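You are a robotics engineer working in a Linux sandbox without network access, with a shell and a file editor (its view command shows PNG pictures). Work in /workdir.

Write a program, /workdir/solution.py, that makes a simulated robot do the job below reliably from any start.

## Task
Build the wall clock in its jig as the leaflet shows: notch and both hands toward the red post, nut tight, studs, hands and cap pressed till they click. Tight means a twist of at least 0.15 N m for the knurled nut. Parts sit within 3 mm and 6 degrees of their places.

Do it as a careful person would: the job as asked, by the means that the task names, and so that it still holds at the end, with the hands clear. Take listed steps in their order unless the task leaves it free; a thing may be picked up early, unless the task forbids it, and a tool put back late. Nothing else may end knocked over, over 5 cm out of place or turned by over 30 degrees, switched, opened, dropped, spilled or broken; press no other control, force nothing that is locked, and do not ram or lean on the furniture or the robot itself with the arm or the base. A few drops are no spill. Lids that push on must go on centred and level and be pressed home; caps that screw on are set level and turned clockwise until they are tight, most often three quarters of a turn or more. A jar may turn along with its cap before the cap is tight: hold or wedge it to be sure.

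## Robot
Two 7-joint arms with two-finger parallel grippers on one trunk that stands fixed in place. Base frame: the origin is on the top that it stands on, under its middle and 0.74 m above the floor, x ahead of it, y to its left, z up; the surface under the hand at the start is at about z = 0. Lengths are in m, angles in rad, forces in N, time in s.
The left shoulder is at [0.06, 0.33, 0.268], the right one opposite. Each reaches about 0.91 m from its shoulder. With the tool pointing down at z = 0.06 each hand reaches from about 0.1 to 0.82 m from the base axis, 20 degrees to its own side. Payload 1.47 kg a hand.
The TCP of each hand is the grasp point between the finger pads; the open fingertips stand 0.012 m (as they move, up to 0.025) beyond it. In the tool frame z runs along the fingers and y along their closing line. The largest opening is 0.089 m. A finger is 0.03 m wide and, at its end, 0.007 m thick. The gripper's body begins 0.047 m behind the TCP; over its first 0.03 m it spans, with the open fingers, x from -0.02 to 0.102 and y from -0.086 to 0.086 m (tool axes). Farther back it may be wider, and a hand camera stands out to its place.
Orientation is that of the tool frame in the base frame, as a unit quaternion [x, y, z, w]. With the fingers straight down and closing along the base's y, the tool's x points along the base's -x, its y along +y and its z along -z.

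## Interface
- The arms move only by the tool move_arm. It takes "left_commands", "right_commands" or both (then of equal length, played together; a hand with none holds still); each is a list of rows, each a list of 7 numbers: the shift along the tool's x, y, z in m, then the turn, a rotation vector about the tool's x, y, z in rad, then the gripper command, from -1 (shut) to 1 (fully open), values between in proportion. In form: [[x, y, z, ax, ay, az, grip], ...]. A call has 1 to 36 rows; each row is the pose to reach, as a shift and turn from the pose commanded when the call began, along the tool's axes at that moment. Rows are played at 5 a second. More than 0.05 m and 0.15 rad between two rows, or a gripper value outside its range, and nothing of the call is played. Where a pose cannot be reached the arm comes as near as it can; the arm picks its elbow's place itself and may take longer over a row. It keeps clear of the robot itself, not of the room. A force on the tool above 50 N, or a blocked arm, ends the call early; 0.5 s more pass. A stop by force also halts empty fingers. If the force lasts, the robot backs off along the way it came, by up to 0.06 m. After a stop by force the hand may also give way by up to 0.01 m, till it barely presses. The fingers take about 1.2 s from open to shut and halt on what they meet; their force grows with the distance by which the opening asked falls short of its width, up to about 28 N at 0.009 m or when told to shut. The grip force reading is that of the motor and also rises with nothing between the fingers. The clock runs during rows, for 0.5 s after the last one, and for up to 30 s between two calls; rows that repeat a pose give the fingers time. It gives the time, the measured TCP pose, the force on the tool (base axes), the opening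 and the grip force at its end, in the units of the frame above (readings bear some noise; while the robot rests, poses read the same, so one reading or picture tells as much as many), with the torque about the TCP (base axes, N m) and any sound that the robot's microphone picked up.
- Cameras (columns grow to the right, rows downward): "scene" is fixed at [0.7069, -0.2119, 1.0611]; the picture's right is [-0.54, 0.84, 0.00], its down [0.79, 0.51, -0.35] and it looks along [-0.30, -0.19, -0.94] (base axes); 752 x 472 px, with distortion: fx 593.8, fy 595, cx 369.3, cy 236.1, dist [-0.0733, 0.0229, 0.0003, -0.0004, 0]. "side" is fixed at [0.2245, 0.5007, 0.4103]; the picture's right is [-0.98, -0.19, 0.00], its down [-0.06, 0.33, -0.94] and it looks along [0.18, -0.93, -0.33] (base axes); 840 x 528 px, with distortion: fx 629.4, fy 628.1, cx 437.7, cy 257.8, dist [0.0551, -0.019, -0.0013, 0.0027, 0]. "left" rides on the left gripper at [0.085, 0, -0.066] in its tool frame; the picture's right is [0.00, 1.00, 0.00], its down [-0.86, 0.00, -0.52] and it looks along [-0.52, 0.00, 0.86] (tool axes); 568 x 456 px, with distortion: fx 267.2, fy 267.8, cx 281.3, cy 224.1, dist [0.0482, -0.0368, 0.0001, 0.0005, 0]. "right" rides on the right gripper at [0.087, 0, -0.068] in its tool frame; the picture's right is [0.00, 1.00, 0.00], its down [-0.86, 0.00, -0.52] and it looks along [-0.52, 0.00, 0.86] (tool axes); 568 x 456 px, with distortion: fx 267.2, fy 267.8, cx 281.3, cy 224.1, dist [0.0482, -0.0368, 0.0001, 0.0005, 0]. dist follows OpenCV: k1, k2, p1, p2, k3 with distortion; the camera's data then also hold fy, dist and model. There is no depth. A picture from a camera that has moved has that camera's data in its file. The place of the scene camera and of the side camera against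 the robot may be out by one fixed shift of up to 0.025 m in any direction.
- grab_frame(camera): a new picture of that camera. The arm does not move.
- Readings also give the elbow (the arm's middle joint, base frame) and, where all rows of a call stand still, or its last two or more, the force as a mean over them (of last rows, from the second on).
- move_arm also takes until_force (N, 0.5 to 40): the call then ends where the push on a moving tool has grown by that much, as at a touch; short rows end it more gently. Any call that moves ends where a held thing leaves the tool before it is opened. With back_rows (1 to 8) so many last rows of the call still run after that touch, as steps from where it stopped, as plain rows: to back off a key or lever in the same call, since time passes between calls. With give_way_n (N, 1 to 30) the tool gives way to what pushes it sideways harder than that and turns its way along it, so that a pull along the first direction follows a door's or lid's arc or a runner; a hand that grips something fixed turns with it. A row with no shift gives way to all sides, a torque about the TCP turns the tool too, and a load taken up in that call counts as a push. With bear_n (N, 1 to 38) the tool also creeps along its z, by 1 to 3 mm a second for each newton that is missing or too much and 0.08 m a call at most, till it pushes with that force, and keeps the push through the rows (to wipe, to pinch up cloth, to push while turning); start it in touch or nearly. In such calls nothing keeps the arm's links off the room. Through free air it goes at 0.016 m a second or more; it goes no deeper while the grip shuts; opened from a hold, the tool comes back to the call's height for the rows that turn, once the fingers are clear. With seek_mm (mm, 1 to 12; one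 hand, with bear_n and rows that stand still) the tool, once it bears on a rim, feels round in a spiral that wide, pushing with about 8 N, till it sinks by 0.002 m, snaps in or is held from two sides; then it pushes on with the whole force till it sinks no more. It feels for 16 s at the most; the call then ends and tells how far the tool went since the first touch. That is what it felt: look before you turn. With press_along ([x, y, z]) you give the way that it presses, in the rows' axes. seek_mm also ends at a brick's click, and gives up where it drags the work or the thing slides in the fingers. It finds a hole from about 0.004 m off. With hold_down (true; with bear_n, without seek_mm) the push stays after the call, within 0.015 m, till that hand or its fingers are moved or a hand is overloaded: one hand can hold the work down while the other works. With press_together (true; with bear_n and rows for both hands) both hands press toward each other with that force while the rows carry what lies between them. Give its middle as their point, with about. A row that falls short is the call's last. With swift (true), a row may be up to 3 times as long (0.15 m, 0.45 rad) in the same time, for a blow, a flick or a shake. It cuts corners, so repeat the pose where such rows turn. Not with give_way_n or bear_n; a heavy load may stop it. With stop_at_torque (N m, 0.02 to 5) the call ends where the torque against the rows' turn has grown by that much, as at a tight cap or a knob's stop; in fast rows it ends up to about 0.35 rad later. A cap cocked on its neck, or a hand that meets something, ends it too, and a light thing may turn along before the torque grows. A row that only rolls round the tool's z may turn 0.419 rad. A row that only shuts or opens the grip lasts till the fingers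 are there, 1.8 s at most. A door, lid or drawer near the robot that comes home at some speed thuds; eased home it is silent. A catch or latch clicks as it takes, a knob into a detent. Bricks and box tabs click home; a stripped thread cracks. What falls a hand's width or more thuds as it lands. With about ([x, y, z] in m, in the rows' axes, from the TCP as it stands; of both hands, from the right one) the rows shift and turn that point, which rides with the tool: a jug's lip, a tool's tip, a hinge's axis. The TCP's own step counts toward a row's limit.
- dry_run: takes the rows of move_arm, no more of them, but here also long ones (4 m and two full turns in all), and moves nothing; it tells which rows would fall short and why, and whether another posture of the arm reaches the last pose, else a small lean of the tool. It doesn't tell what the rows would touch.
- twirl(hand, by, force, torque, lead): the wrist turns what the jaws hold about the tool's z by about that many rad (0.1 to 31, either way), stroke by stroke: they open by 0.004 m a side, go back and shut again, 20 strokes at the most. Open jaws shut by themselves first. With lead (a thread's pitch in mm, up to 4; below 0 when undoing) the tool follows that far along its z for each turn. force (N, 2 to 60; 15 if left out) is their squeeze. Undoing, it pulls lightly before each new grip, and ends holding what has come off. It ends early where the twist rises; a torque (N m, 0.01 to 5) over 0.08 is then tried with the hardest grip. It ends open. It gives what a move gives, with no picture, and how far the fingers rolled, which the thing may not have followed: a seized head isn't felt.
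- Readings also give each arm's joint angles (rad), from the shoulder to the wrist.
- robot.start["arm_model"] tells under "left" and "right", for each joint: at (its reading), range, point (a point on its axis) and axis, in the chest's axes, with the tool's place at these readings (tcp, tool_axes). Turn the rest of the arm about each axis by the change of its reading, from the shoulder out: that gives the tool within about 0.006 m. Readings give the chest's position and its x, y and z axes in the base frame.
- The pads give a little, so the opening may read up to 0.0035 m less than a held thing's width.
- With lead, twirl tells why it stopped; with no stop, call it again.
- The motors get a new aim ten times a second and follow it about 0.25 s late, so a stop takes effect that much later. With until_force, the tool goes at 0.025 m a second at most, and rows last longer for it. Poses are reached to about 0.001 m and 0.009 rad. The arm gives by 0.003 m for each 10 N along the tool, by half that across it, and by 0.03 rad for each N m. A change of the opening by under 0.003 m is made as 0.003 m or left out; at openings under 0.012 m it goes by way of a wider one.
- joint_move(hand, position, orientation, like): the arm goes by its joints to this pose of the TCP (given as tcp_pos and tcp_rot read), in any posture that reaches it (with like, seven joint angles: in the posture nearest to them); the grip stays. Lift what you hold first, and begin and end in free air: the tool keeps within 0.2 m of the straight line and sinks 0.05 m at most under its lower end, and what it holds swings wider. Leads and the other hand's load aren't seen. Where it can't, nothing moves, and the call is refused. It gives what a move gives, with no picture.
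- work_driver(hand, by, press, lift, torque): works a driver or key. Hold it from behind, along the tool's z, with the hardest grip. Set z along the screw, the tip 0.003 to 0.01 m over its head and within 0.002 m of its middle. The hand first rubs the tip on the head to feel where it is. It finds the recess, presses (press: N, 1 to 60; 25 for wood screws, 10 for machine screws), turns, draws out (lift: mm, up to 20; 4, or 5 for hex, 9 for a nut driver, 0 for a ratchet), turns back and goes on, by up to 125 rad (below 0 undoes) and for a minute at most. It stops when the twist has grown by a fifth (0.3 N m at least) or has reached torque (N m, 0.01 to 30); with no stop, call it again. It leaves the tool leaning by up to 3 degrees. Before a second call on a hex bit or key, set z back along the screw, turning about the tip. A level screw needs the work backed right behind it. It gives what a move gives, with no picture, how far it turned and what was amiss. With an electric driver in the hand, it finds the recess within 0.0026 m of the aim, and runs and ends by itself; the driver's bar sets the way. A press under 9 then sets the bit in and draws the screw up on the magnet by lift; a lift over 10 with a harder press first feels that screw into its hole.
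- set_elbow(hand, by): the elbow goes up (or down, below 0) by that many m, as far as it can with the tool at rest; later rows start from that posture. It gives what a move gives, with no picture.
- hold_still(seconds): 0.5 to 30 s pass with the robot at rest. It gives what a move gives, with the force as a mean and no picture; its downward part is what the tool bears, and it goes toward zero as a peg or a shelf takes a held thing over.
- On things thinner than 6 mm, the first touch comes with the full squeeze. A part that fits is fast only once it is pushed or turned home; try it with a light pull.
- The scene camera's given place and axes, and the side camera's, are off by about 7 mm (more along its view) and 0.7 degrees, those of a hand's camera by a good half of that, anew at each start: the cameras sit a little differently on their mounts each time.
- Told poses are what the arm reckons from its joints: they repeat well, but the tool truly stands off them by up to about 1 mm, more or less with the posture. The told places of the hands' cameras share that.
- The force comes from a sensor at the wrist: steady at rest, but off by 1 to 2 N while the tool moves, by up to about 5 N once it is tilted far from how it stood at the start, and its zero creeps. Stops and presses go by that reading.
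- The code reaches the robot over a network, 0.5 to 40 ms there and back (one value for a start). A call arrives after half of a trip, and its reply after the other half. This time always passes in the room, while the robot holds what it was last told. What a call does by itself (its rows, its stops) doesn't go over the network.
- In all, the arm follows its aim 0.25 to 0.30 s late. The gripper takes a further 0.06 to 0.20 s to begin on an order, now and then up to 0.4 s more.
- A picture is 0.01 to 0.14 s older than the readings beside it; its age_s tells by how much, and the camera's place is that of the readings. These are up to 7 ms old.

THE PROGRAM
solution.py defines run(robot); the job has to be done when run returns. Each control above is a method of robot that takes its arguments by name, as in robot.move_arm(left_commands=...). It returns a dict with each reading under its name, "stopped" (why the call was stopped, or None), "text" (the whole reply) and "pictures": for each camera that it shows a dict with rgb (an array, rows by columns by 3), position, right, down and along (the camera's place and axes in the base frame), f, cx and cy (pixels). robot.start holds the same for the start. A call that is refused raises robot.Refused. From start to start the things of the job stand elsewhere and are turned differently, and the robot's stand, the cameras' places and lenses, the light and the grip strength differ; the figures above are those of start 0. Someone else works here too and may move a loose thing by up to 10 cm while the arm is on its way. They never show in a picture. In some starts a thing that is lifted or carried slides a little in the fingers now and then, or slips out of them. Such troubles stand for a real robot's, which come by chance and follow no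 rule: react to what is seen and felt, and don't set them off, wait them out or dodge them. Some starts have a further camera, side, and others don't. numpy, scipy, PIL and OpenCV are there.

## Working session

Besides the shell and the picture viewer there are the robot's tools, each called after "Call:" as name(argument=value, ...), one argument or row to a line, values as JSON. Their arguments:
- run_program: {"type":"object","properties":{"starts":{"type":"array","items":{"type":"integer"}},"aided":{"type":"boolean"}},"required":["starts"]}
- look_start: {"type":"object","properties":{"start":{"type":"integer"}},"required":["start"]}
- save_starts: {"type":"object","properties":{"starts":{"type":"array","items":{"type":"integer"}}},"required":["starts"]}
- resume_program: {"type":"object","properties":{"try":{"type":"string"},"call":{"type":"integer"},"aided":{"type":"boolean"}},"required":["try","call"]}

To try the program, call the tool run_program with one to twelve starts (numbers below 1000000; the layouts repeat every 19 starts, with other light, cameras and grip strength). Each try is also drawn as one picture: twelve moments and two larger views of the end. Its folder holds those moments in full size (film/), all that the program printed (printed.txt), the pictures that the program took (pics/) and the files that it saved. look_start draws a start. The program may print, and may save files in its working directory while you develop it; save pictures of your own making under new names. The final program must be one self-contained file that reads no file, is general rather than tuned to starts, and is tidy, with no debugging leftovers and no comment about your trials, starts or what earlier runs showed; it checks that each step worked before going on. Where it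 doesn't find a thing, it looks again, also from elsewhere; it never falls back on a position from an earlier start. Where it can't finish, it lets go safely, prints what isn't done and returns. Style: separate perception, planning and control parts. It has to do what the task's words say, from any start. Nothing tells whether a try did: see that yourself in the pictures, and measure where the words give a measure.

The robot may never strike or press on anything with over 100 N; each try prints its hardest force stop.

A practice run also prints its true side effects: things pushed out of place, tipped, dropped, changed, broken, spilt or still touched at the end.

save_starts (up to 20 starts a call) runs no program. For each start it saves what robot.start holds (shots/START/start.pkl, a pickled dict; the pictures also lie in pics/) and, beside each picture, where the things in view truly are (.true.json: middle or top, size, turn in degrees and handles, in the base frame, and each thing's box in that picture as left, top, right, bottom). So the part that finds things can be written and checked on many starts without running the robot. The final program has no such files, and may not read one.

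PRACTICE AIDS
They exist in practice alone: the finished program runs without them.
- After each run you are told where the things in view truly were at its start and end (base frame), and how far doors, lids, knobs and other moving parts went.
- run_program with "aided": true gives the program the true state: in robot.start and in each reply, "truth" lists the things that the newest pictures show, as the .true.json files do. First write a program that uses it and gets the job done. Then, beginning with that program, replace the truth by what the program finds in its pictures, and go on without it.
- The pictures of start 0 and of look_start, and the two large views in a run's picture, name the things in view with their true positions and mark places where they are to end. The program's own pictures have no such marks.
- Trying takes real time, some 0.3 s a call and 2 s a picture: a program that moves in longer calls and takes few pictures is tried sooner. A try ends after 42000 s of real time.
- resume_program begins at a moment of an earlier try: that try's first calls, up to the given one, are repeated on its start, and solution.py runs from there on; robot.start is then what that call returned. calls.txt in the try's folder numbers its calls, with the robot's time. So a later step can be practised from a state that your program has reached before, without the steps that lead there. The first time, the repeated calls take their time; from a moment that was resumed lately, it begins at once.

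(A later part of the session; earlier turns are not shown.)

```bash
cd /workdir && cat src/30_planning.py src/32_bench.py
```

```text
# ======================================================================================================================
# Planning
# ======================================================================================================================

class Kinematics:
    """Forward and inverse kinematics of one arm, for many postures at a time."""

    def __init__(self, start, side):
        model = start["arm_model"][side]
        chest = make_pose(start["chest position"], np.array(start["chest axes"], float).T)
        self.reference = np.array(model["at"], float)
        self.limits = np.array(model["range"], float)
        self.points = place(chest, model["point"])
        self.axes = unit(np.array(model["axis"], float) @ chest[:3, :3].T)
        self.shoulder = self.points[0]
        self.tool = chest @ make_pose(model["tcp"], Rotation.from_matrix(np.array(model["tool_axes"]).T).as_matrix())
        self.cross = np.cross(self.axes[:, None], -np.eye(3))
        elbow, wrist = self.points[3], self.points[5]
        forearm = self.axes[4] * ((elbow - wrist) @ self.axes[4])
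        self.link_balls = [(2, self.shoulder + share * (self.points[2] - self.shoulder), 0.075) for share in (0.4, 0.7)]
        self.link_balls += [(3, elbow, 0.105), (3, wrist + 0.85 * forearm, 0.075)]
        self.link_balls += [(4, wrist + share * forearm, 0.06) for share in (0.6, 0.4, 0.2)]
        self.link_balls += [(5, wrist + share * self.axes[5], 0.048) for share in (-0.04, 0.0, 0.04)]

    def links(self, postures):
        """How each link has moved away from the reference posture: (n, 7, 4, 4)."""
        angles = (np.atleast_2d(postures) - self.reference)[..., None, None]
        steps = np.tile(np.eye(4), (len(angles), 7, 1, 1))
        steps[..., :3, :3] += np.sin(angles) * self.cross + (1 - np.cos(angles)) * (self.cross @ self.cross)
        steps[..., :3, 3] = self.points - np.einsum("njab,jb->nja", steps[..., :3, :3], self.points)
        for joint in range(1, 7):
            steps[:, joint] = steps[:, joint - 1] @ steps[:, joint]
        return steps

    def forward(self, postures):
        return self.links(postures)[:, 6] @ self.tool

    def balls(self, postures, tool_balls):
        """Centres (n, m, 3) and radii (m) of the spheres that fill the arm's links and then the tool."""
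        links = self.links(postures)
        tools = links[:, 6] @ self.tool
        on_links = np.stack([links[:, j, :3, :3] @ point + links[:, j, :3, 3] for j, point, _ in self.link_balls], 1)
        on_tool = np.einsum("nab,mb->nma", tools[:, :3, :3], tool_balls[:, :3]) + tools[:, None, :3, 3]
        return np.concatenate([on_links, on_tool], 1), np.r_[[r for _, _, r in self.link_balls], tool_balls[:, 3]]

    def jacobian(self, links, tips):
        """How the joints move and turn the tool's tip; turns count as the way of a point 0.25 m out."""
        axes = np.einsum("njab,jb->nja", links[..., :3, :3], self.axes)
        points = np.einsum("njab,jb->nja", links[..., :3, :3], self.points) + links[..., :3, 3]
        return np.concatenate([np.cross(axes, tips[:, None] - points), 0.25 * axes], 2).transpose(0, 2, 1)

    def compliance(self, posture):
        """The matrix that tells how far the TCP shifts and turns under a force and a torque."""
        jacobian = self.jacobian(self.links(posture), self.forward(posture)[:, :3, 3])[0] * np.repeat([1, 4], 3)[:, None]
        return 1.35e-3 * jacobian @ jacobian.T + np.diag(np.repeat([2.2e-4, 0.03], 3))

    def solve(self, targets, seeds, steps=45, settle=0.12):
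        """Postures for the target poses, from one seed each, and whether they reach them."""
        postures = np.array(seeds, float)
        low, high = self.limits.T
        for step in range(steps):
            links = self.links(postures)
            tools = links[:, 6] @ self.tool
            error = np.c_[targets[:, :3, 3] - tools[:, :3, 3],
                          0.25 * turn_of(targets[:, :3, :3] @ tools[:, :3, :3].transpose(0, 2, 1))]
            jacobian = self.jacobian(links, tools[:, :3, 3])
            wish = np.maximum(low + 0.45 - postures, 0) - np.maximum(postures - high + 0.45, 0)
            wish[:, 2] -= settle * (postures[:, 2] - seeds[:, 2])
            wish *= step < steps - 8
            rest = error - np.einsum("nij,nj->ni", jacobian, wish)
            weights = np.linalg.solve(jacobian @ jacobian.transpose(0, 2, 1) + 2e-4 * np.eye(6), rest[..., None])
            change = wish + (jacobian.transpose(0, 2, 1) @ weights)[..., 0]
            change /= np.maximum(1, np.abs(change).max(1, keepdims=True) / 0.4)
            postures = np.clip(postures + change, low + 0.08, high - 0.08)
        return postures, np.linalg.norm(error, axis=1) < 5e-4

    def seeds(self, target):
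        """Elbow-up postures that face the target, with the wrist set in various ways."""
        wrist = place(target, (0, 0, -0.25)) - self.shoulder
        facing = np.arctan2(wrist[1], wrist[0]) * np.sign(self.axes[0, 2])
        wrists = [(0.0, 1.2)] if target[2, 2] < -0.8 else [(0.0, 1.2), (0.0, -0.6), (1.5, 1.2), (-1.5, 1.2)]
        shapes = [(0.0, 0.1, swivel, 2.0, roll, pitch) for swivel in (0.0, -0.7, 0.7) for roll, pitch in wrists]
        if np.hypot(*wrist[:2]) < 0.3:  # close in, the hand hangs under the forearm
            shapes += [(-side * 1.2 * swivel, -0.4, side * swivel, 2.7, -side * (3.1 - swivel), -0.7)
                       for side in (-1, 1) for swivel in (0.4, 0.8)]
        return np.array([(facing + shape[0], *shape[1:], spin) for shape in shapes for spin in (-2.0, 0.0, 2.0)])


class Planner:
    """Finds postures and joint paths that keep the arm, the gripper and its load clear of the room."""

    LINK_MARGIN = 0.012

    def __init__(self, kinematics):
        self.kinematics = kinematics
        shoulder = kinematics.shoulder
        self.own_base = [Column(shoulder, 0.068, 0, 0.17), Ball(shoulder, 0.105)]
        self.no_hand_zone = [Column(shoulder, 0.072, 0, 0.17), Column(shoulder, 0.089, 0.05, 0.17), Ball(shoulder, 0.137)]

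    def clearance(self, postures, tool_balls, solids):
        """The least gap between the arm and the solids in each posture; the links count as a little thicker."""
        centres, radii = self.kinematics.balls(postures, tool_balls)
        gaps, hand = distance_to(solids, centres), len(self.kinematics.link_balls)
        gaps[:, 5:hand] = np.minimum(gaps[:, 5:hand], distance_to(self.own_base, centres[:, 5:hand]))
        gaps[:, hand:] = np.minimum(gaps[:, hand:], distance_to(self.no_hand_zone, centres[:, hand:]))
        gaps[:, :hand] -= self.LINK_MARGIN
        return (gaps - radii).min(1)

    def strain(self, postures):
        """How awkward postures are: elbow swung out, joints near their limits, arm stretched."""
        low, high = self.kinematics.limits.T
        room = np.minimum(postures - low, high - postures)
        return (0.6 * postures[:, 2] ** 2 + 12 * (np.maximum(0.45 - room, 0) ** 2).sum(1)
                + 6 * np.maximum(0.75 - postures[:, 3], 0) ** 2)

    def postures(self, chains, tool_balls, solids, near, margin=0.0, travel_cost=0.03):
        """For each chain of poses that the arm is to pass in one sweep: (cost, postures), or (inf, None)."""
        chains = np.array(chains)
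        seeds = [self.kinematics.seeds(chain[0]) for chain in chains]
        owner = np.repeat(np.arange(len(chains)), [len(group) for group in seeds])
        postures, cost, found = np.concatenate(seeds), np.zeros(len(owner)), []
        for stage in range(chains.shape[1]):
            before = postures
            postures, good = self.kinematics.solve(chains[owner, stage], before, steps=20 if stage else 45)
            if stage:
                good &= np.abs(postures - before).max(1) < 1.0
            if good.any():
                good[good] = self.clearance(postures[good], tool_balls, solids) > margin
            found = [earlier[good] for earlier in found + [postures]]
            owner, postures = owner[good], postures[good]
            cost = np.maximum(cost[good], self.strain(postures))
            if not len(owner):
                return [(np.inf, None)] * len(chains)
        cost += travel_cost * np.abs(found[0] - near).sum(1)
        best = [(np.inf, None)] * len(chains)
        for index in np.argsort(-cost):
            best[owner[index]] = (cost[index], [stage[index] for stage in found])
        return best

    def path(self, start, goal, tool_balls, solids, loaded, roam, margin=0.012):
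        """Postures between which straight joint moves lead from start to goal, or None. `roam` allows for detours."""
        ceiling = max(self.kinematics.forward([start, goal])[:, 2, 3].max() + 0.1, 0.55)
        at_start, at_goal = self.clearance(np.array([start, goal]), tool_balls, solids) - 0.001

        def free(first, last):
            line = np.linspace(first, last, int(np.abs(last - first).max() / 0.035) + 2)
            needed = np.minimum(margin, np.minimum(at_start + 0.02 * np.abs(line - start).max(1),
                                                   at_goal + 0.02 * np.abs(line - goal).max(1)))
            return (self.kinematics.forward(line[::3])[:, 2, 3].max() < ceiling
                    and bool(np.all(self.clearance(line, tool_balls, solids) > needed)))

        route = self.low_path(start, goal, free) if loaded else None
        if route is not None:
            return route
        if free(start, goal):
            return [start, goal]
        for rise in (0.04, 0.1, 0.18, 0.28):
            ends = np.array([start, goal])
            above, reached = self.kinematics.solve(make_pose(rise * Z) @ self.kinematics.forward(ends), ends)
            route = [start, *above[reached], goal]
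            if all(free(*leg) for leg in zip(route, route[1:])):
                return self.shorten(route, free)
        return self.explore(start, goal, free) if roam else None

    def low_path(self, start, goal, free):
        """A route on which the TCP goes nearly straight and no higher than it must, as suits carrying, or None."""
        line = np.linspace(start, goal, int(np.abs(goal - start)[:6].max() / 0.5) + 4)
        tools = self.kinematics.forward(line)
        first, last = tools[[0, -1], :3, 3]
        for height in max(first[2], last[2]) + np.array([0.0, 0.025, 0.05, 0.09]):
            def low_and_free(*leg):
                points = self.kinematics.forward(np.linspace(*leg, 7))[:, :3, 3]
                bulge = np.linalg.norm((points - np.linspace(points[0], points[-1], 7))[:, :2], axis=1).max()
                return points[:, 2].max() < height + 0.025 and bulge < 0.06 and free(*leg)

            shares = np.linspace(0, 1, len(line) - 2)[:, None]
            tools[1:-1, :3, 3] = (first + shares * (last - first)) * (1, 1, 0) + height * Z
            postures, reached = self.kinematics.solve(tools[1:-1], line[1:-1])
            route = [start, *postures[reached], goal]
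            if all(np.abs(leg[1] - leg[0])[:6].max() < 1.2 and low_and_free(*leg) for leg in zip(route, route[1:])):
                return self.shorten(route, low_and_free)
        return None

    def explore(self, start, goal, free):
        """Grows a random tree from either end until the two meet."""
        random = np.random.default_rng(0)
        low, high = self.kinematics.limits.T
        low = np.maximum(low + 0.1, np.minimum(start, goal) - 0.9)
        high = np.minimum(high - 0.1, np.maximum(start, goal) + 0.9)
        trees = [[[start]], [[goal]]]
        for attempt in range(700):
            mine, other = trees[attempt % 2], trees[1 - attempt % 2]
            aim = random.uniform(low, high)
            branch = min(mine, key=lambda route: np.linalg.norm(route[-1] - aim))
            node = branch[-1] + (aim - branch[-1]) * min(1, random.uniform(0.2, 1.0) / np.linalg.norm(aim - branch[-1]))
            if not free(branch[-1], node):
                continue
            mine.append(branch + [node])
            partner = min(other, key=lambda route: np.linalg.norm(route[-1] - node))
            if free(node, partner[-1]):
                route = mine[-1] + partner[::-1]
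                return self.shorten(route[::-1] if attempt % 2 else route, free)
        return None

    @staticmethod
    def shorten(route, free):
        short, index = [route[0]], 0
        while index < len(route) - 1:
            index = next(ahead for ahead in range(len(route) - 1, index, -1)
                         if ahead == index + 1 or free(route[index], route[ahead]))
            short.append(route[index])
        return short


def viewpoint(target, distance, azimuth, elevation):
    """The tool pose from which the hand camera sees a target, well clear of the fingers in the picture."""
    tool = hand_down(np.zeros(3), azimuth, np.pi / 2 - elevation - CAMERA_SLANT + 0.21)
    eye = target + distance * (heading(azimuth) * np.cos(elevation) + Z * np.sin(elevation))
    return shifted(tool, eye - place(tool, CAMERA_PLACE))


def other_sides(view, target):
    """Azimuths from which a target looks clearly different than it does in a view."""
    away = view.eye - target
    return np.arctan2(away[1], away[0]) + np.array([1.0, -1.0, 1.5, -1.5, 2.1, -2.1])


def gripper_solids(tools, opening):
    """The spheres of the gripper, at these poses, that come near the bench top."""
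    balls = gripper_balls(opening)
    return [Ball(centre, radius) for tool in tools for centre, radius in zip(place(tool, balls[:, :3]), balls[:, 3])
            if centre[2] - radius < 0.04]


def leaflet_solid(leaflet, spare=0.0):
    length = LEAFLET_TOP * np.hypot(1, LEAFLET_SLOPE)
    return Box.spanning(leaflet @ make_pose(turn=np.arctan(LEAFLET_SLOPE) * Y),
                        (-0.003, -LEAFLET_HALF_WIDTH - 0.005 - spare, 0), (0.2, LEAFLET_HALF_WIDTH + 0.005 + spare, length + 0.01))


class Bench:
    """What is known of the things on the bench. The work area is laid out in the jig's frame."""

    AREA_LOW, AREA_HIGH = (-0.31, -0.58), (0.31, 0.4)

    def __init__(self, jig):
        self.jig = self.shaft = jig
        self.board = self.leaflet = self.stand = None
        self.face = None  # while it lies on its stand
        self.dial = None  # the face once it is in the jig
        self.stack = []  # the parts that are on the shaft
        self.studs = []  # the holes that have a stud in them
        self.waiting = {}  # poses of the parts that came on the board
        self.loose = []
        self.reserved = []  # space that loose parts have to stay out of
        self.other_arm = []
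        self.surprises = []  # where the arm has met something that is not on the map

    @property
    def face_seat(self):
        """The pose of the face's underside with its hole on the shaft and its notch round the red post."""
        toward = place(self.jig, (*RED_POST, 0)) - self.shaft[:3, 3]
        return flat_pose(*self.shaft[:2, 3], np.arctan2(toward[1], toward[0]), FACE.seat)

    def hole(self, index, turn=0.0):
        """The pose of a stud in a hole; its x points outward, and then turned by `turn`."""
        return self.dial @ make_pose(STUD_HOLES[index]) @ flat_pose(0, 0, index * np.pi / 2 + turn)

    @property
    def open_holes(self):
        return [index for index in range(len(STUD_HOLES)) if index not in self.studs]

    def seat(self, part):
        return shifted(self.shaft, part.seat * Z)

    @property
    def fittings(self):
        """The solids of what has been mounted above the face."""
        solids = [solid for part in self.stack if part.seat > FACE.seat for solid in part_solids(part, self.seat(part))]
        top = FACE.seat + FACE_THICKNESS + STUD_BODY.height + 0.001
        return solids + [Column(self.hole(index)[:2, 3], STUD_BODY.width / 2, FACE.seat, top) for index in self.studs]

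    def room(self):
        """The bench top, the robot's trunk, and the space round the work area, which is taken to be occupied."""
        return [Box.spanning(np.eye(4), (-2, -2, -1), (2, 2, 0)),
                Box.spanning(make_pose(0.11 * Z, -POLE_LEAN * Y), (-0.024, -0.024, 0), (0.024, 0.024, 1)),
                Column(np.zeros(2), 0.052, 0, 0.085),
                Box.spanning(np.eye(4), (-0.13, -0.032, 0.08), (0.072, 0.032, 0.112)),
                Box.spanning(np.eye(4), (-0.5, -0.15, 0.7), (-0.03, 0.15, 2)),
                Box.spanning(self.jig, (0.46, -2, 0), (1, 2, 2)), Box.spanning(self.jig, (-1, -2, 0), (1, -1.17, 2)),
                Box.spanning(self.jig, (-0.1, 0.42, 0), (1, 2, 0.06)), Box.spanning(self.jig, (-0.12, 0.58, 0), (1, 2, 0.3))]

    def things(self, but=None):
        """The things of the job, apart from the loose parts."""
        solids = jig_solids(self.jig) + self.fittings
        solids += [solid for part, pose in self.waiting.items() if part is not but for solid in part_solids(part, pose)]
        if self.board is not None:
            solids += board_solids(self.board)
        if self.leaflet is not None:
            solids.append(leaflet_solid(self.leaflet))
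        if self.stand is not None:
            solids.append(Column(self.stand, STAND_RADIUS, 0, STAND_TOP + 0.006 * (self.face is None)))
        for face in (self.face, self.dial):
            if face is not None and face is not but:
                solids.append(Column(face[:2, 3], FACE_RADIUS, face[2, 3] - FACE_THICKNESS, face[2, 3]))
        return solids

    def obstacles(self, but=None):
        solids = self.room() + self.things(but) + self.other_arm + self.surprises
        solids += [item.ball for item in self.loose if item is not but]
        if self.leaflet is None:
            solids.append(leaflet_solid(self.jig @ flat_pose(0.12, 0), 0.15))
        if self.board is None or self.stand is None:
            solids.append(Box.spanning(self.jig, (*self.AREA_LOW, 0), (*self.AREA_HIGH, 0.05)))
        return solids

    def level(self, points):
        """The height of the surface on which a loose part would lie at these points."""
        points = np.asarray(points, float)
        level = np.zeros(points.shape[:-1])
        for solid in jig_solids(self.jig)[:1] + (board_solids(self.board)[:1] if self.board is not None else []):
            inside = solid.distance(points * (1, 1, 0) + solid.pose[2, 3] * Z) < 0
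            level = np.where(inside, 2 * solid.half[2], level)
        return level

    def level_under(self, item):
        """The height of the surface that a loose part rests on, which may be a higher one than that under its middle."""
        levels = self.level(item.centre + np.array([(0, 0, 0), *ring(0.004, 0)]))
        return float(levels[np.argmin(np.abs(levels - item.body.underside(item.pose)))])

    def neighbours(self, item):
        return [other.ball for other in self.loose if other is not item]

    def elbow_room(self, item):
        return float(distance_to(self.neighbours(item) + self.things(), item.centre))

    def crowding(self, tools, opening):
        """How many loose parts the gripper would run into at these poses."""
        solids = gripper_solids(tools, opening)
        return sum(distance_to(solids, item.centre) < item.body.reach + 0.003 for item in self.loose)

    def reserve(self, passes):
        self.reserved = [ball for tool, opening in passes for ball in gripper_solids([tool], opening)]

    def surface(self, cell, low=AREA_LOW, high=AREA_HIGH):
        """A grid of points on the surfaces of a part of the work area."""
        steps = [np.arange(start, end, cell) for start, end in zip(low, high)]
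        grid = place(self.jig, np.stack(np.meshgrid(*steps, [0.0], indexing="ij"), -1)[:, :, 0])
        grid[..., 2] = self.level(grid)
        return grid

    def in_the_way(self, item):
        """Whether a loose part lies where the face would hinder its pick, or where the hand has to pass."""
        room = 0.17 if item.body is STUD_BODY else 0.135
        return (np.linalg.norm((item.centre - self.jig[:3, 3])[:2]) < room
                or distance_to(self.reserved, item.centre) < item.body.reach + 0.006)

    def free_spots(self, near, shoulder):
        """Open spots on the bench top, within easy reach, at which to put a loose part down; the nearest first."""
        spots = self.surface(0.02, (-0.24, -0.52), (0.3, 0.36)).reshape(-1, 3)
        solids = self.obstacles()[1:] + [Column(shoulder, 0.068, 0, 1)]
        reach = np.linalg.norm((spots - shoulder)[:, :2], axis=1)
        spots = spots[(distance_to(solids + self.reserved, spots + 0.008 * Z) > 0.042) & (distance_to(solids, spots + 0.17 * Z) > 0.11)
                      & (np.linalg.norm(spots - self.jig[:3, 3], axis=1) > 0.19) & (reach > 0.27) & (reach < 0.72)]
        return spots[np.argsort(np.linalg.norm(spots - near, axis=1))]
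```

```bash
cd /workdir && cat src/34_grasps.py src/45_rig.py
```

```text
# ----------------------------------------------------------------------------------------------------------------------
# Grasps
# ----------------------------------------------------------------------------------------------------------------------

TIP = fingertip(0.015)
ALL_ROUND = np.arange(12) * np.pi / 6
PAD_END = TIP - 0.002
STUD_OFFSET = -0.0115  # a stud is held at the pads' edge, so that its pin stands clear of the fingers


@dataclass
class Grasp:
    tool: np.ndarray
    width: float  # of the part between the pads
    gap: float = 0.011  # by how much more the jaws are open before they shut
    cost: float = 0.0
    spare: float = 0.001  # the fingertips feel for what the part lies on and stay this far off it; None if they don't
    from_above: bool = False  # whether the hand comes straight down rather than along its fingers

    @property
    def way(self):
        return -Z if self.from_above else self.tool[:3, 2]

    def back(self, distance):
        return shifted(self.tool, -distance * self.way)

    def chain(self):
        """Above the part, and at the part with enough lift for the clearance from its support not to count."""
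        return [self.back(0.025), shifted(self.tool, 0.0025 * Z)]

    def following(self, old, new):
        """The grasp after its part has turned out to lie at the new pose rather than the old one."""
        tool = turned(self.tool, old[:3, 3], turn_of(new @ inverse(old)) * Z)
        return replace(self, tool=shifted(tool, (new - old)[:3, 3] * (1, 1, 0)))


def fingers_at(point, yaw, lean=0.0, offset=0.0):
    """The tool pose that has a point between the fingertips, `offset` from their middle toward the camera."""
    return hand_down(point, yaw, lean) @ make_pose((-offset, 0, -TIP))


def lowest_corner(tool):
    return place(tool, [(-FINGER_HALF_WIDTH, 0, TIP), (FINGER_HALF_WIDTH, 0, TIP)])[:, 2].min()


def squared(held):
    """The pose of a part in the tool frame once the pads have centred it and turned its flanks to themselves."""
    axis, side = held[:3, 2], Y * np.sign(held[1, 1] + 1e-9)
    if abs(axis[1]) > 0.7:
        return held
    axis = unit(axis * (1, 0, 1))
    return make_pose(held[:3, 3] * (1, 0, 1), np.array([np.cross(side, axis), side, axis]).T)


def part_grasps(part, pose, solids):
    """The grasps of a flat part, however it lies, that bring the pads far enough down its edges.

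    The pads end short of the fingertips, so on a bare surface only the corners of far-leaning fingers get a hold."""
    solids = [solid for solid in solids if solid.distance(pose[:3, 3]) < 0.3]
    width, gap = 2 * part.radius, 0.012
    balls = np.r_[gripper_balls(width + gap), gripper_balls(width)]
    if part.blade:
        yaws = np.arctan2(-pose[0, 1], pose[1, 1]) + ALL_ROUND[::6]
    else:
        yaws = yaw_of(pose) + ALL_ROUND if abs(pose[2, 2]) > 0.98 else np.arctan2(pose[1, 2], pose[0, 2]) + ALL_ROUND[::6]
    slants = ((0.0, 0.0), (-0.2, -0.009), (0.2, 0.009), (-0.6, -0.013), (0.6, 0.013), (-1.15, -0.0214))
    sinks = np.linspace(0, max(part.height / 2 - part.tips, 0.0025), 13)
    grasps = []
    for (rank, x), yaw, (lean, offset) in itertools.product(enumerate(part.grips), yaws, slants):
        edge = place(pose, x * X + np.linspace(0, part.height, 21)[:, None] * Z)
        tool = fingers_at(edge[10], yaw, lean, offset)
        tool = shifted(tool, (edge[10, 2] - lowest_corner(tool)) * Z)
        centres = place(tool, balls[:, :3]) - np.r_[-0.02, -0.01, sinks][:, None, None] * Z
        free = int(np.cumprod((distance_to(solids, centres) - balls[:, 3]).min(1) > -0.0005).sum()) - 2
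        if free > 0:
            tool, grounded = shifted(tool, -sinks[free - 1] * Z), free < len(sinks)
            across, _, along = place(inverse(tool), edge).T
            hold = part.height * np.mean((np.abs(across) < FINGER_HALF_WIDTH) & (along < PAD_END))
            if hold > 0.0006:
                cost = 2.2 * abs(lean) ** 0.5 + 1500 * max(0.0018 - hold, 0) + 0.5 * grounded + 0.2 * rank
                grasps.append(Grasp(tool, width, gap, cost, 0.0 if grounded else None, True))
    return sorted(grasps, key=lambda grasp: grasp.cost)[:40]


def mounting_grasps(item, level):
    """The grasps in which a loose part can be mounted; there are none if it lies the wrong way."""
    foot = item.centre * (1, 1, 0) + (level + 0.001) * Z
    if item.body is STUD_BODY:
        tools = [fingers_at(foot, np.arctan2(item.axis[1], item.axis[0]), 0, STUD_OFFSET)] if abs(item.axis[2]) < 0.15 else []
    else:
        tools = [fingers_at(foot + 0.001 * Z, yaw) for yaw in ALL_ROUND] if item.axis[2] > 0.98 else []
    return [Grasp(tool, item.body.width) for tool in tools]


def bites(item):
    """The ways for the jaws to shut on a loose part: yaws, turns away from them, line of touch, width and cost."""
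    body, along = item.body, np.arctan2(item.axis[1], item.axis[0])
    flank = place(item.pose, np.linspace(0, body.height, 21)[:, None] * Z)
    if abs(item.axis[2]) > 0.97:
        yield [0.0], np.arange(48) * np.pi / 24, flank, body.width, np.zeros(48)
    else:
        turns = np.array([0, -0.2, 0.2, -0.4, 0.4] if body is STUD_BODY else [0.0])
        yield [along, along + np.pi], turns, flank, body.width, 2 * np.abs(turns)
    if body is STUD_BODY and abs(item.axis[2]) < 0.15:
        ends = place(item.pose, (body.height - STUD_PIN) / 2 * Z) + np.linspace(-0.002, 0.002, 9)[:, None] * Z
        yield [along - np.pi / 2, along + np.pi / 2], np.zeros(1), ends, body.height + STUD_PIN, np.full(1, 0.8)


def shifting_grasps(item, level, gap, solids, count=60):
    """The best grasps of any kind, the jaws open by `gap` more than the part is wide, that keep the gripper clear."""
    solids = [solid for solid in solids if solid.distance(item.centre) < 0.3]
    best_offset = STUD_OFFSET if item.body is STUD_BODY and abs(item.axis[2]) > 0.97 else 0.0
    leans = np.outer((0.3, 0.6, 0.85, 1.05), (-1, 1)).ravel().tolist() + [0.0]
    offsets = np.outer((0.006, 0.0105, 0.013), (-1, 1)).ravel().tolist() + [0.0]
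    grasps = []
    for yaws, turns, touch, width, turn_costs in bites(item):
        middle, balls = touch.mean(0), gripper_balls(width + gap)
        spins = np.array([turned(np.eye(4), middle, turn * Z) for turn in turns])
        for yaw, lean, offset, lift in itertools.product(yaws, leans, offsets, (0.001, 0.003, 0.005)):
            tool = fingers_at(middle, yaw, lean, offset)
            tool = tool @ make_pose(Z * (lowest_corner(tool) - level - lift) / np.cos(lean))
            x, _, z = place(inverse(tool), touch).T
            hold = np.linalg.norm(touch[-1] - touch[0]) * np.mean((np.abs(x) < FINGER_HALF_WIDTH - 0.002) & (z < PAD_END))
            if hold > 0.0035:
                tools = spins @ tool
                centres = np.einsum("nab,mb->nma", tools[:, :3, :3], balls[:, :3]) + tools[:, None, :3, 3] + 0.0025 * Z
                clearances = (distance_to(solids, centres) - balls[:, 3]).min(1)
                costs = (0.8 * abs(lean) + 25 * abs(offset - best_offset) + 150 * max(0.007 - hold, 0) + turn_costs
                         + 400 * np.maximum(0.003 - clearances, 0))
                grasps += [Grasp(tools[index], width, gap, costs[index]) for index in np.flatnonzero(clearances > 0.0002)]
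    chosen = {}
    for grasp in sorted(grasps, key=lambda grasp: grasp.cost):
        chosen.setdefault(tuple(np.round(2.5 * grasp.tool[:3, ::2]).flat), grasp)
    return list(chosen.values())[:count]


def setting_down(body, held):
    """Tool poses, best first, that set a part down at the origin so that it comes to rest the right way."""
    options = []
    for lean in np.arange(-23, 19) * 0.05:
        tool = hand_down(np.zeros(3), 0.0, lean)
        tool = shifted(tool, -place(tool @ held, body.middle))
        underside, upness = body.underside(tool @ held), np.arccos(abs((tool @ held)[2, 2]))
        floor = min(underside, lowest_corner(tool))
        tilt = max(np.pi / 2 - upness - 0.45 * (abs(held[2, 2]) > 0.8), 0) if body is STUD_BODY else upness
        options.append((6 * tilt + 150 * (underside - floor) + 0.1 * abs(lean), shifted(tool, -floor * Z)))
    return [tool for _, tool in sorted(options, key=lambda option: option[0])[:2]]


@dataclass
class Pinch:
    """A way to take the face by its rim: at an angle from the notch, with the tool's y up (1) or down (-1)."""
    angle: float
    side: int

    OPENING, DEPTH, PITCH, TILT, CARRY = 0.018, 0.016, np.radians(22), np.radians(8), 0.122

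    def tool(self, face, pitch=0.0, depth=DEPTH):
        out, up = heading(self.angle), self.side * Z
        rim = out * FACE_RADIUS - FACE_THICKNESS / 2 * Z
        flat = make_pose(rim + out * (TIP - depth), np.array([np.cross(out, up), up, -out]).T)
        return face @ turned(flat, rim, pitch * np.cross(out, Z))

    def scoop(self, face, share):
        """The stand is too low for a level hand, so the hand comes in pitched and tips the face up to meet it."""
        out = heading(self.angle)
        tipped = face @ turned(np.eye(4), -out * STAND_RADIUS - FACE_THICKNESS * Z, share * self.TILT * np.cross(out, Z))
        return self.tool(tipped, (1 - share) * self.PITCH)

    def chain(self, face, seat):
        """From before the face on its stand to behind the face on its seat."""
        lifted, over = (shifted(pose, (self.CARRY - pose[2, 3]) * Z) for pose in (face, seat))
        halfway = flat_pose(*(lifted + over)[:2, 3] / 2, yaw_of(lifted + over), self.CARRY)
        return [self.tool(face, self.PITCH, -0.015), self.scoop(face, 0), self.scoop(face, 1),
                self.tool(lifted), self.tool(halfway), *self.ending(seat)]

    def ending(self, seat):
        """Over the seat, on it, and drawn back from it."""
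        face = shifted(seat, FACE_THICKNESS * Z)
        return [self.tool(shifted(face, (self.CARRY - face[2, 3]) * Z)), self.tool(face), self.tool(face, depth=-0.008)]


def notch_hook(face, turn, height, side, flip, lean):
    """The tool pose that has one finger of the jaws, open by 0.05, in the notch of a face turned on its stand."""
    upright = hand_down((0.1095, side * 0.0285, fingertip(0.05) + height), flip)
    return face @ flat_pose(0, 0, turn) @ flat_pose(0.007 * max(-lean, 0), 0) @ turned(upright, (0.0945, 0, height), lean * Y)


class HoleSearch:
    """Works out how a held part is off from the places and heights at which it was stopped on its way down.

    Each barrier is given by the height of its top, its x in the part's frame and the play that the part has on it.
    A part that rests on a barrier may seem to be lower than that by `give`."""

    def __init__(self, barriers, spreads, give=0.0025):
        self.barriers, self.give = sorted(barriers, reverse=True), give
        random = np.random.default_rng(0)
        self.errors = random.normal(size=(4000, 3)) * spreads * random.choice([1, 2, 4], (4000, 1))
        self.weights = np.exp(-0.3 * np.linalg.norm(self.errors / np.maximum(spreads, 1e-9), axis=1))

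    def is_through(self, height):
        return height < self.barriers[-1][0] - self.give

    def explains(self, height):
        return any(abs(top - height) < 0.0018 for top, _, _ in self.barriers)

    def chances(self, offsets):
        """For each barrier, error and offset (x, y, yaw), the chance of passing."""
        x, y, yaw = np.moveaxis(self.errors + np.asarray(offsets)[..., None, :], -1, 0)
        return np.array([0.5 + 0.47 * np.tanh((play + 0.0002 - np.hypot(x, y + arm * yaw)) / 0.0003) for _, arm, play in self.barriers])

    def stopped(self, offset, height):
        """Takes a stop into account and tells the offset to try next."""
        index = int(np.argmin([abs(top - height) for top, _, _ in self.barriers]))
        chances = self.chances(offset)
        self.weights = self.weights * chances[:index].prod(0) * (1 - chances[index])
        self.weights /= self.weights.sum()
        trials = -self.errors[np.random.default_rng(0).choice(len(self.errors), 150, p=self.weights)]
        return trials[np.argmax(self.chances(trials).prod(0) @ self.weights)]


def shaft_barriers(hole, seat):
    """The steps of the shaft that a part with this hole has to pass."""
    return [(top, 0.0, max(hole - radius, 0.0003)) for radius, top in SHAFT_STEPS if top > seat + 0.002]


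class Rig:
    """The working arm with its camera and its load, moving among the things on the bench."""

    SIGHTING_OFFSETS = [(-0.05, 0, 0), (-0.03, 0.04, 0), (-0.03, -0.04, 0), (0, 0.045, 0), (0, -0.045, 0), (0, 0, -0.01)]

    def __init__(self, arm, bench):
        self.arm, self.bench = arm, bench
        self.mount = np.eye(4)
        self.load = None
        self.dropped = None  # what has slipped out, and where
        self.snaps_at_take = 0

    @property
    def load_pose(self):
        return self.arm.pose @ self.load.held

    @property
    def has_taken(self):
        """Whether the last grasp has lifted its thing, even if that has since slipped out."""
        return self.load is not None or self.dropped is not None

    def balls(self, opening=None):
        balls = gripper_balls(self.arm.opening if opening is None else opening)
        return balls if self.load is None else np.r_[balls, self.load.balls()]

    def rate(self, chains, margin=0.004, opening=None, solids=None):
        """For each chain of poses, the cost of passing it, and the postures along it."""
        solids = self.bench.obstacles() if solids is None else solids
        if not len(chains):
            return np.zeros(0), []
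        rated = self.arm.planner.postures(chains, self.balls(opening), solids, self.arm.posture, margin, 0.1 if self.load else 0.03)
        return np.array([cost for cost, _ in rated]), [postures for _, postures in rated]

    def travel(self, posture, pose, roam):
        """Goes through free air to a pose, in this posture, and tells whether it got there."""
        arm = self.arm
        for _ in range(2):
            route = arm.planner.path(arm.posture, posture, self.balls(), self.bench.obstacles(), bool(self.load), roam)
            if route is None:
                log('no path', roam)  #DBG
                return False
            arrived = arm.follow(route, pose)
            self.check_load()
            if arm.reply["stopped"]:
                self.bench.surprises.append(Ball(arm.pose[:3, 3] + 0.05 * unit((pose - arm.pose)[:3, 3]), 0.03))
                raise Trouble("the arm ran into something")
            if arrived:
                return True
        return False

    def go(self, chains, margin=0.004, bias=0.0, opening=None, solids=None, roam=True):
        """Goes to the start of the best chain of poses that the arm can pass, and tells which it is, or None.

        It makes a detour only if it can't get to any of the best in a plain way."""
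        costs, postures = self.rate(chains, margin, opening, solids)
        best = list(np.argsort(costs + bias)[:min(4, np.isfinite(costs).sum())])
        for roaming, index in list(itertools.product(sorted({False, roam}), best)):
            if index in best and self.travel(postures[index][0], chains[index][0], roaming):
                if len(chains[index]) == 1 or self.arm.can_pass(chains[index][1:]):
                    return index
                best.remove(index)
        log('NO WAY', len(chains), np.isfinite(costs).sum())  #DBG
        return None

    def reach(self, chains, place_name, **options):
        index = self.go(chains, **options)
        if index is None:
            raise Trouble(f"the arm found no way to {place_name}")
        return index

    def rise(self, height):
        """Lifts the tool until the fingertips stand at least at this height."""
        missing = height - lowest_corner(self.arm.aim)
        if missing > 0.002:
            self.arm.shift(missing * Z, stride=0.02)

    # Looking

    def view(self, name='v'):
        self.arm.wait(0.5)
        view = View(self.arm.picture(), self.mount, self.arm.pose, self.arm.opening)
        _snap(self, name)  #DBG
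        return view

    def arm_solids(self):
        """The whole arm as it stands, for the pictures of a fixed camera."""
        centres, radii = self.arm.kinematics.balls(self.arm.posture, gripper_balls(self.arm.opening)[-23:])
        return self.arm.planner.own_base + self.bench.other_arm + [Ball(*ball) for ball in zip(centres[0], radii)]

    def screens(self, but=None):
        """What may hide a thing from the hand camera."""
        return self.bench.room()[1:4] + self.bench.things(but) + self.bench.other_arm + self.arm.planner.own_base

    def look_at(self, target, distance, azimuths=ALL_ROUND, elevations=(1.3,), name='v'):
        """A view of a target from one of these directions, earlier elevations preferred, or None."""
        screens = [solid for solid in self.screens() if solid.distance(target) > 0.0045]
        for farther, lower in ((0.0, 0.0), (0.05, 0.2), (0.1, 0.2)):
            options = [(viewpoint(target, distance + farther, azimuth, elevation - lower), 0.4 * rank)
                       for rank, elevation in enumerate(elevations) for azimuth in azimuths]
            options = [option for option in options if not hidden(screens, place(option[0], CAMERA_PLACE), target[None], 0.004)[0]]
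            if self.go([[pose] for pose, _ in options], 0.008, np.array([bias for _, bias in options])) is not None:
                return self.view(name)
        return None

    def look_twice(self, target, distance, elevations, name='v'):
        """Views of a target from two sides, as far as the arm gets there."""
        first = self.look_at(target, distance, ALL_ROUND, elevations, name)
        if first is None:
            return []
        second = self.look_at(target, distance, other_sides(first, target), elevations, name)
        return [first] if second is None else [first, second]

    # Taking and setting down

    def approach(self, grasps, but, margin, bias=0.0):
        """Brings the open hand over the best of the grasps. Gives that grasp and two views of the part, or None."""
        solids = self.bench.obstacles(but)
        costs = np.array([grasp.cost for grasp in grasps]) + bias
        for opening in {grasp.width + grasp.gap for grasp in grasps}:
            group = [index for index, grasp in enumerate(grasps) if grasp.width + grasp.gap == opening]
            costs[group] += self.rate([grasps[index].chain() for index in group], margin, opening, solids)[0]
        for index in np.argsort(costs)[:min(3, np.isfinite(costs).sum())]:
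            grasp = grasps[index]
            self.arm.set_opening(grasp.width + grasp.gap)
            chains = [[grasp.back(0.025 + 0.03 * share) @ make_pose(share * np.array(offset)) for share in (1, 0.8, 0.6, 0.4, 0.2)]
                      + grasp.chain() for offset in self.SIGHTING_OFFSETS]
            if self.go(chains, margin, 0.3 * np.arange(len(chains)), grasp.width + grasp.gap, solids) is not None:
                aside = self.view('aside')
                if not self.arm.move(grasp.back(0.025), until_force=6):
                    raise Trouble("the hand met something on its way to a part")
                return grasp, [aside, self.view('hover')]
        return None

    def take(self, grasp, thing, pose, squeeze=0.0):
        """Lowers the hand into a grasp, shuts it to the opening `squeeze` and lifts the thing that lies at the pose."""
        arm, way, surface = self.arm, grasp.way, grasp.spare is not None
        arm.settle(grasp.back(0.015), -0.005 * way, 0.0004)
        touched = arm.touch((0.02 if surface else 0.015) * way, 2.5 if surface else 4, 0.002)
        short = (grasp.tool[:3, 3] - arm.pose[:3, 3]) @ way
        log('  take: touched', touched, 'short', mm(short))  #DBG
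        if short > 0.0025:
            arm.move(grasp.back(0.04))
            raise Trouble(f"the fingers met something above the {thing.name}")
        if surface and (grasp.spare or not touched):
            arm.shift(-(grasp.spare if touched else 0.005) * way)
        for _ in range(3):
            arm.set_opening(squeeze)
            if not arm.reply["stopped"]:
                break
            arm.set_opening(grasp.width + grasp.gap)
        arm.wait(0.5)
        origin, caught = arm.pose, -0.0035 < arm.opening - grasp.width < 0.0025
        if caught:
            arm.lost_load = False
            self.load, self.snaps_at_take = Load(thing, squared(inverse(origin) @ pose), arm.opening, origin), arm.snaps
            log('  held', mm((inverse(origin) @ pose)[:3, 3]), mm(arm.opening))  #DBG
        else:
            arm.set_opening(grasp.width + grasp.gap)
        arm.move(grasp.back(0.035), stride=0.012)
        if not caught:
            raise Trouble(f"the fingers missed the {thing.name}")
        self.check_load()

    def check_load(self):
        """Raises Trouble if what the hand held has left it, or has turned in it."""
        arm, load = self.arm, self.load
        if load is None or (arm.opening > load.width - 0.0017 and not arm.lost_load):
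            return
        arm.wait(1.5)
        arm.lost_load = False
        if arm.opening > arm.asked_opening + 0.003:
            load.width = arm.opening
            raise Trouble(f"the {load.thing.name} turned in the fingers")
        self.dropped, self.load = (load.thing, self.load_pose[:3, 3]), None
        raise Trouble(f"the {load.thing.name} slipped out of the fingers")

    def release(self, gap=0.008):
        width, self.load = self.load.width, None
        self.arm.set_opening(width + gap)
        self.arm.lost_load = False

    def set_down(self, tools, solids=None, bias=0.0):
        """Puts the load down with the tool at the best of these poses, and tells where it then lies."""
        chains = [[tool @ make_pose(-0.04 * Z), shifted(tool, 0.006 * Z)] for tool in tools]
        tool = tools[self.reach(chains, "a place to set its load down", margin=0.0, bias=bias, solids=solids)]
        self.arm.move(shifted(tool, 0.008 * Z), until_force=5)
        self.arm.touch(-0.011 * Z, 2.5)
        self.check_load()
        pose = self.load_pose
        self.release()
        self.arm.move(self.arm.aim @ make_pose(-0.04 * Z))
        return pose

    # Fitting

    def insert(self, seat, search, start, force=2.5, seek=False, tries=9):
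        """Lowers the load from the height `start` to its seat, trying offsets until it has passed all barriers."""
        arm, offset = self.arm, np.zeros(3)
        for _ in range(tries):
            above = seat @ flat_pose(*offset, start - seat[2, 3])
            arm.settle(above @ inverse(self.load.held), 0.004 * Z, about=self.load.held[:3, 3])
            self.check_load()
            landed = inverse(seat) @ self.load_pose
            for _ in range(3):
                touched = arm.touch((seat[2, 3] - 0.002 - self.load_pose[2, 3]) * Z, force)
                height = self.load_pose[2, 3]
                if not touched or height < seat[2, 3] + 0.008 or search.explains(height):
                    break
            log('  insert', self.load.thing.name, 'offset', mm(landed[:2, 3]), round(np.degrees(yaw_of(landed)), 2), 'stop', mm(height), touched)  #DBG
            if seek and not search.is_through(height):
                arm.seek()
                log('  seek', mm((inverse(seat) @ self.load_pose)[:2, 3]), mm(self.load_pose[2, 3]))  #DBG
            self.check_load()
            if search.is_through(self.load_pose[2, 3]):
                return
            if 'peek' in _LOG: _LOG['peek']('stopped')  #DBG
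            offset = search.stopped((*landed[:2, 3], yaw_of(landed)), height)
            arm.shift((start - self.load_pose[2, 3]) * Z, stride=0.005)
        raise Trouble(f"the {self.load.thing.name} did not go on")

    def press_home(self, tools, opening, point, share):
        """Presses with the fingertips, which touch at each of these tool poses.

        The push acts on the line that lies by `share` of the way from the tool's axis to the point. Tells whether something clicked."""
        arm, snaps = self.arm, self.arm.snaps
        arm.set_opening(opening)
        nearest = min(tools, key=lambda tool: np.linalg.norm(turn_of(inverse(tool) @ arm.aim)))
        step = inverse(nearest) @ arm.aim
        if np.linalg.norm(step[:2, 3]) > 0.005 or np.linalg.norm(turn_of(step)) > 0.3:
            chains = [[shifted(tool, 0.035 * Z), shifted(tool, 0.016 * Z)] for tool in tools]
            nearest = tools[self.reach(chains, "a part that is to be pressed", margin=0.001)]
        arm.settle(shifted(nearest, 0.014 * Z), 0.005 * Z, 0.0004)
        unloaded = arm.wrench
        for _ in range(2):
            touched = arm.touch((nearest[2, 3] - 0.004 - arm.aim[2, 3]) * Z, 2.5)
            if not touched or arm.pose[2, 3] < nearest[2, 3] + 0.003:
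                break
        log('  press from', mm(arm.pose[:3, 3] - nearest[:3, 3]), touched)  #DBG
        if touched:
            arm.press(unloaded, 0.006, share * place(inverse(nearest), point)[1])
        arm.move(shifted(nearest, 0.03 * Z))
        return arm.snaps > snaps
```

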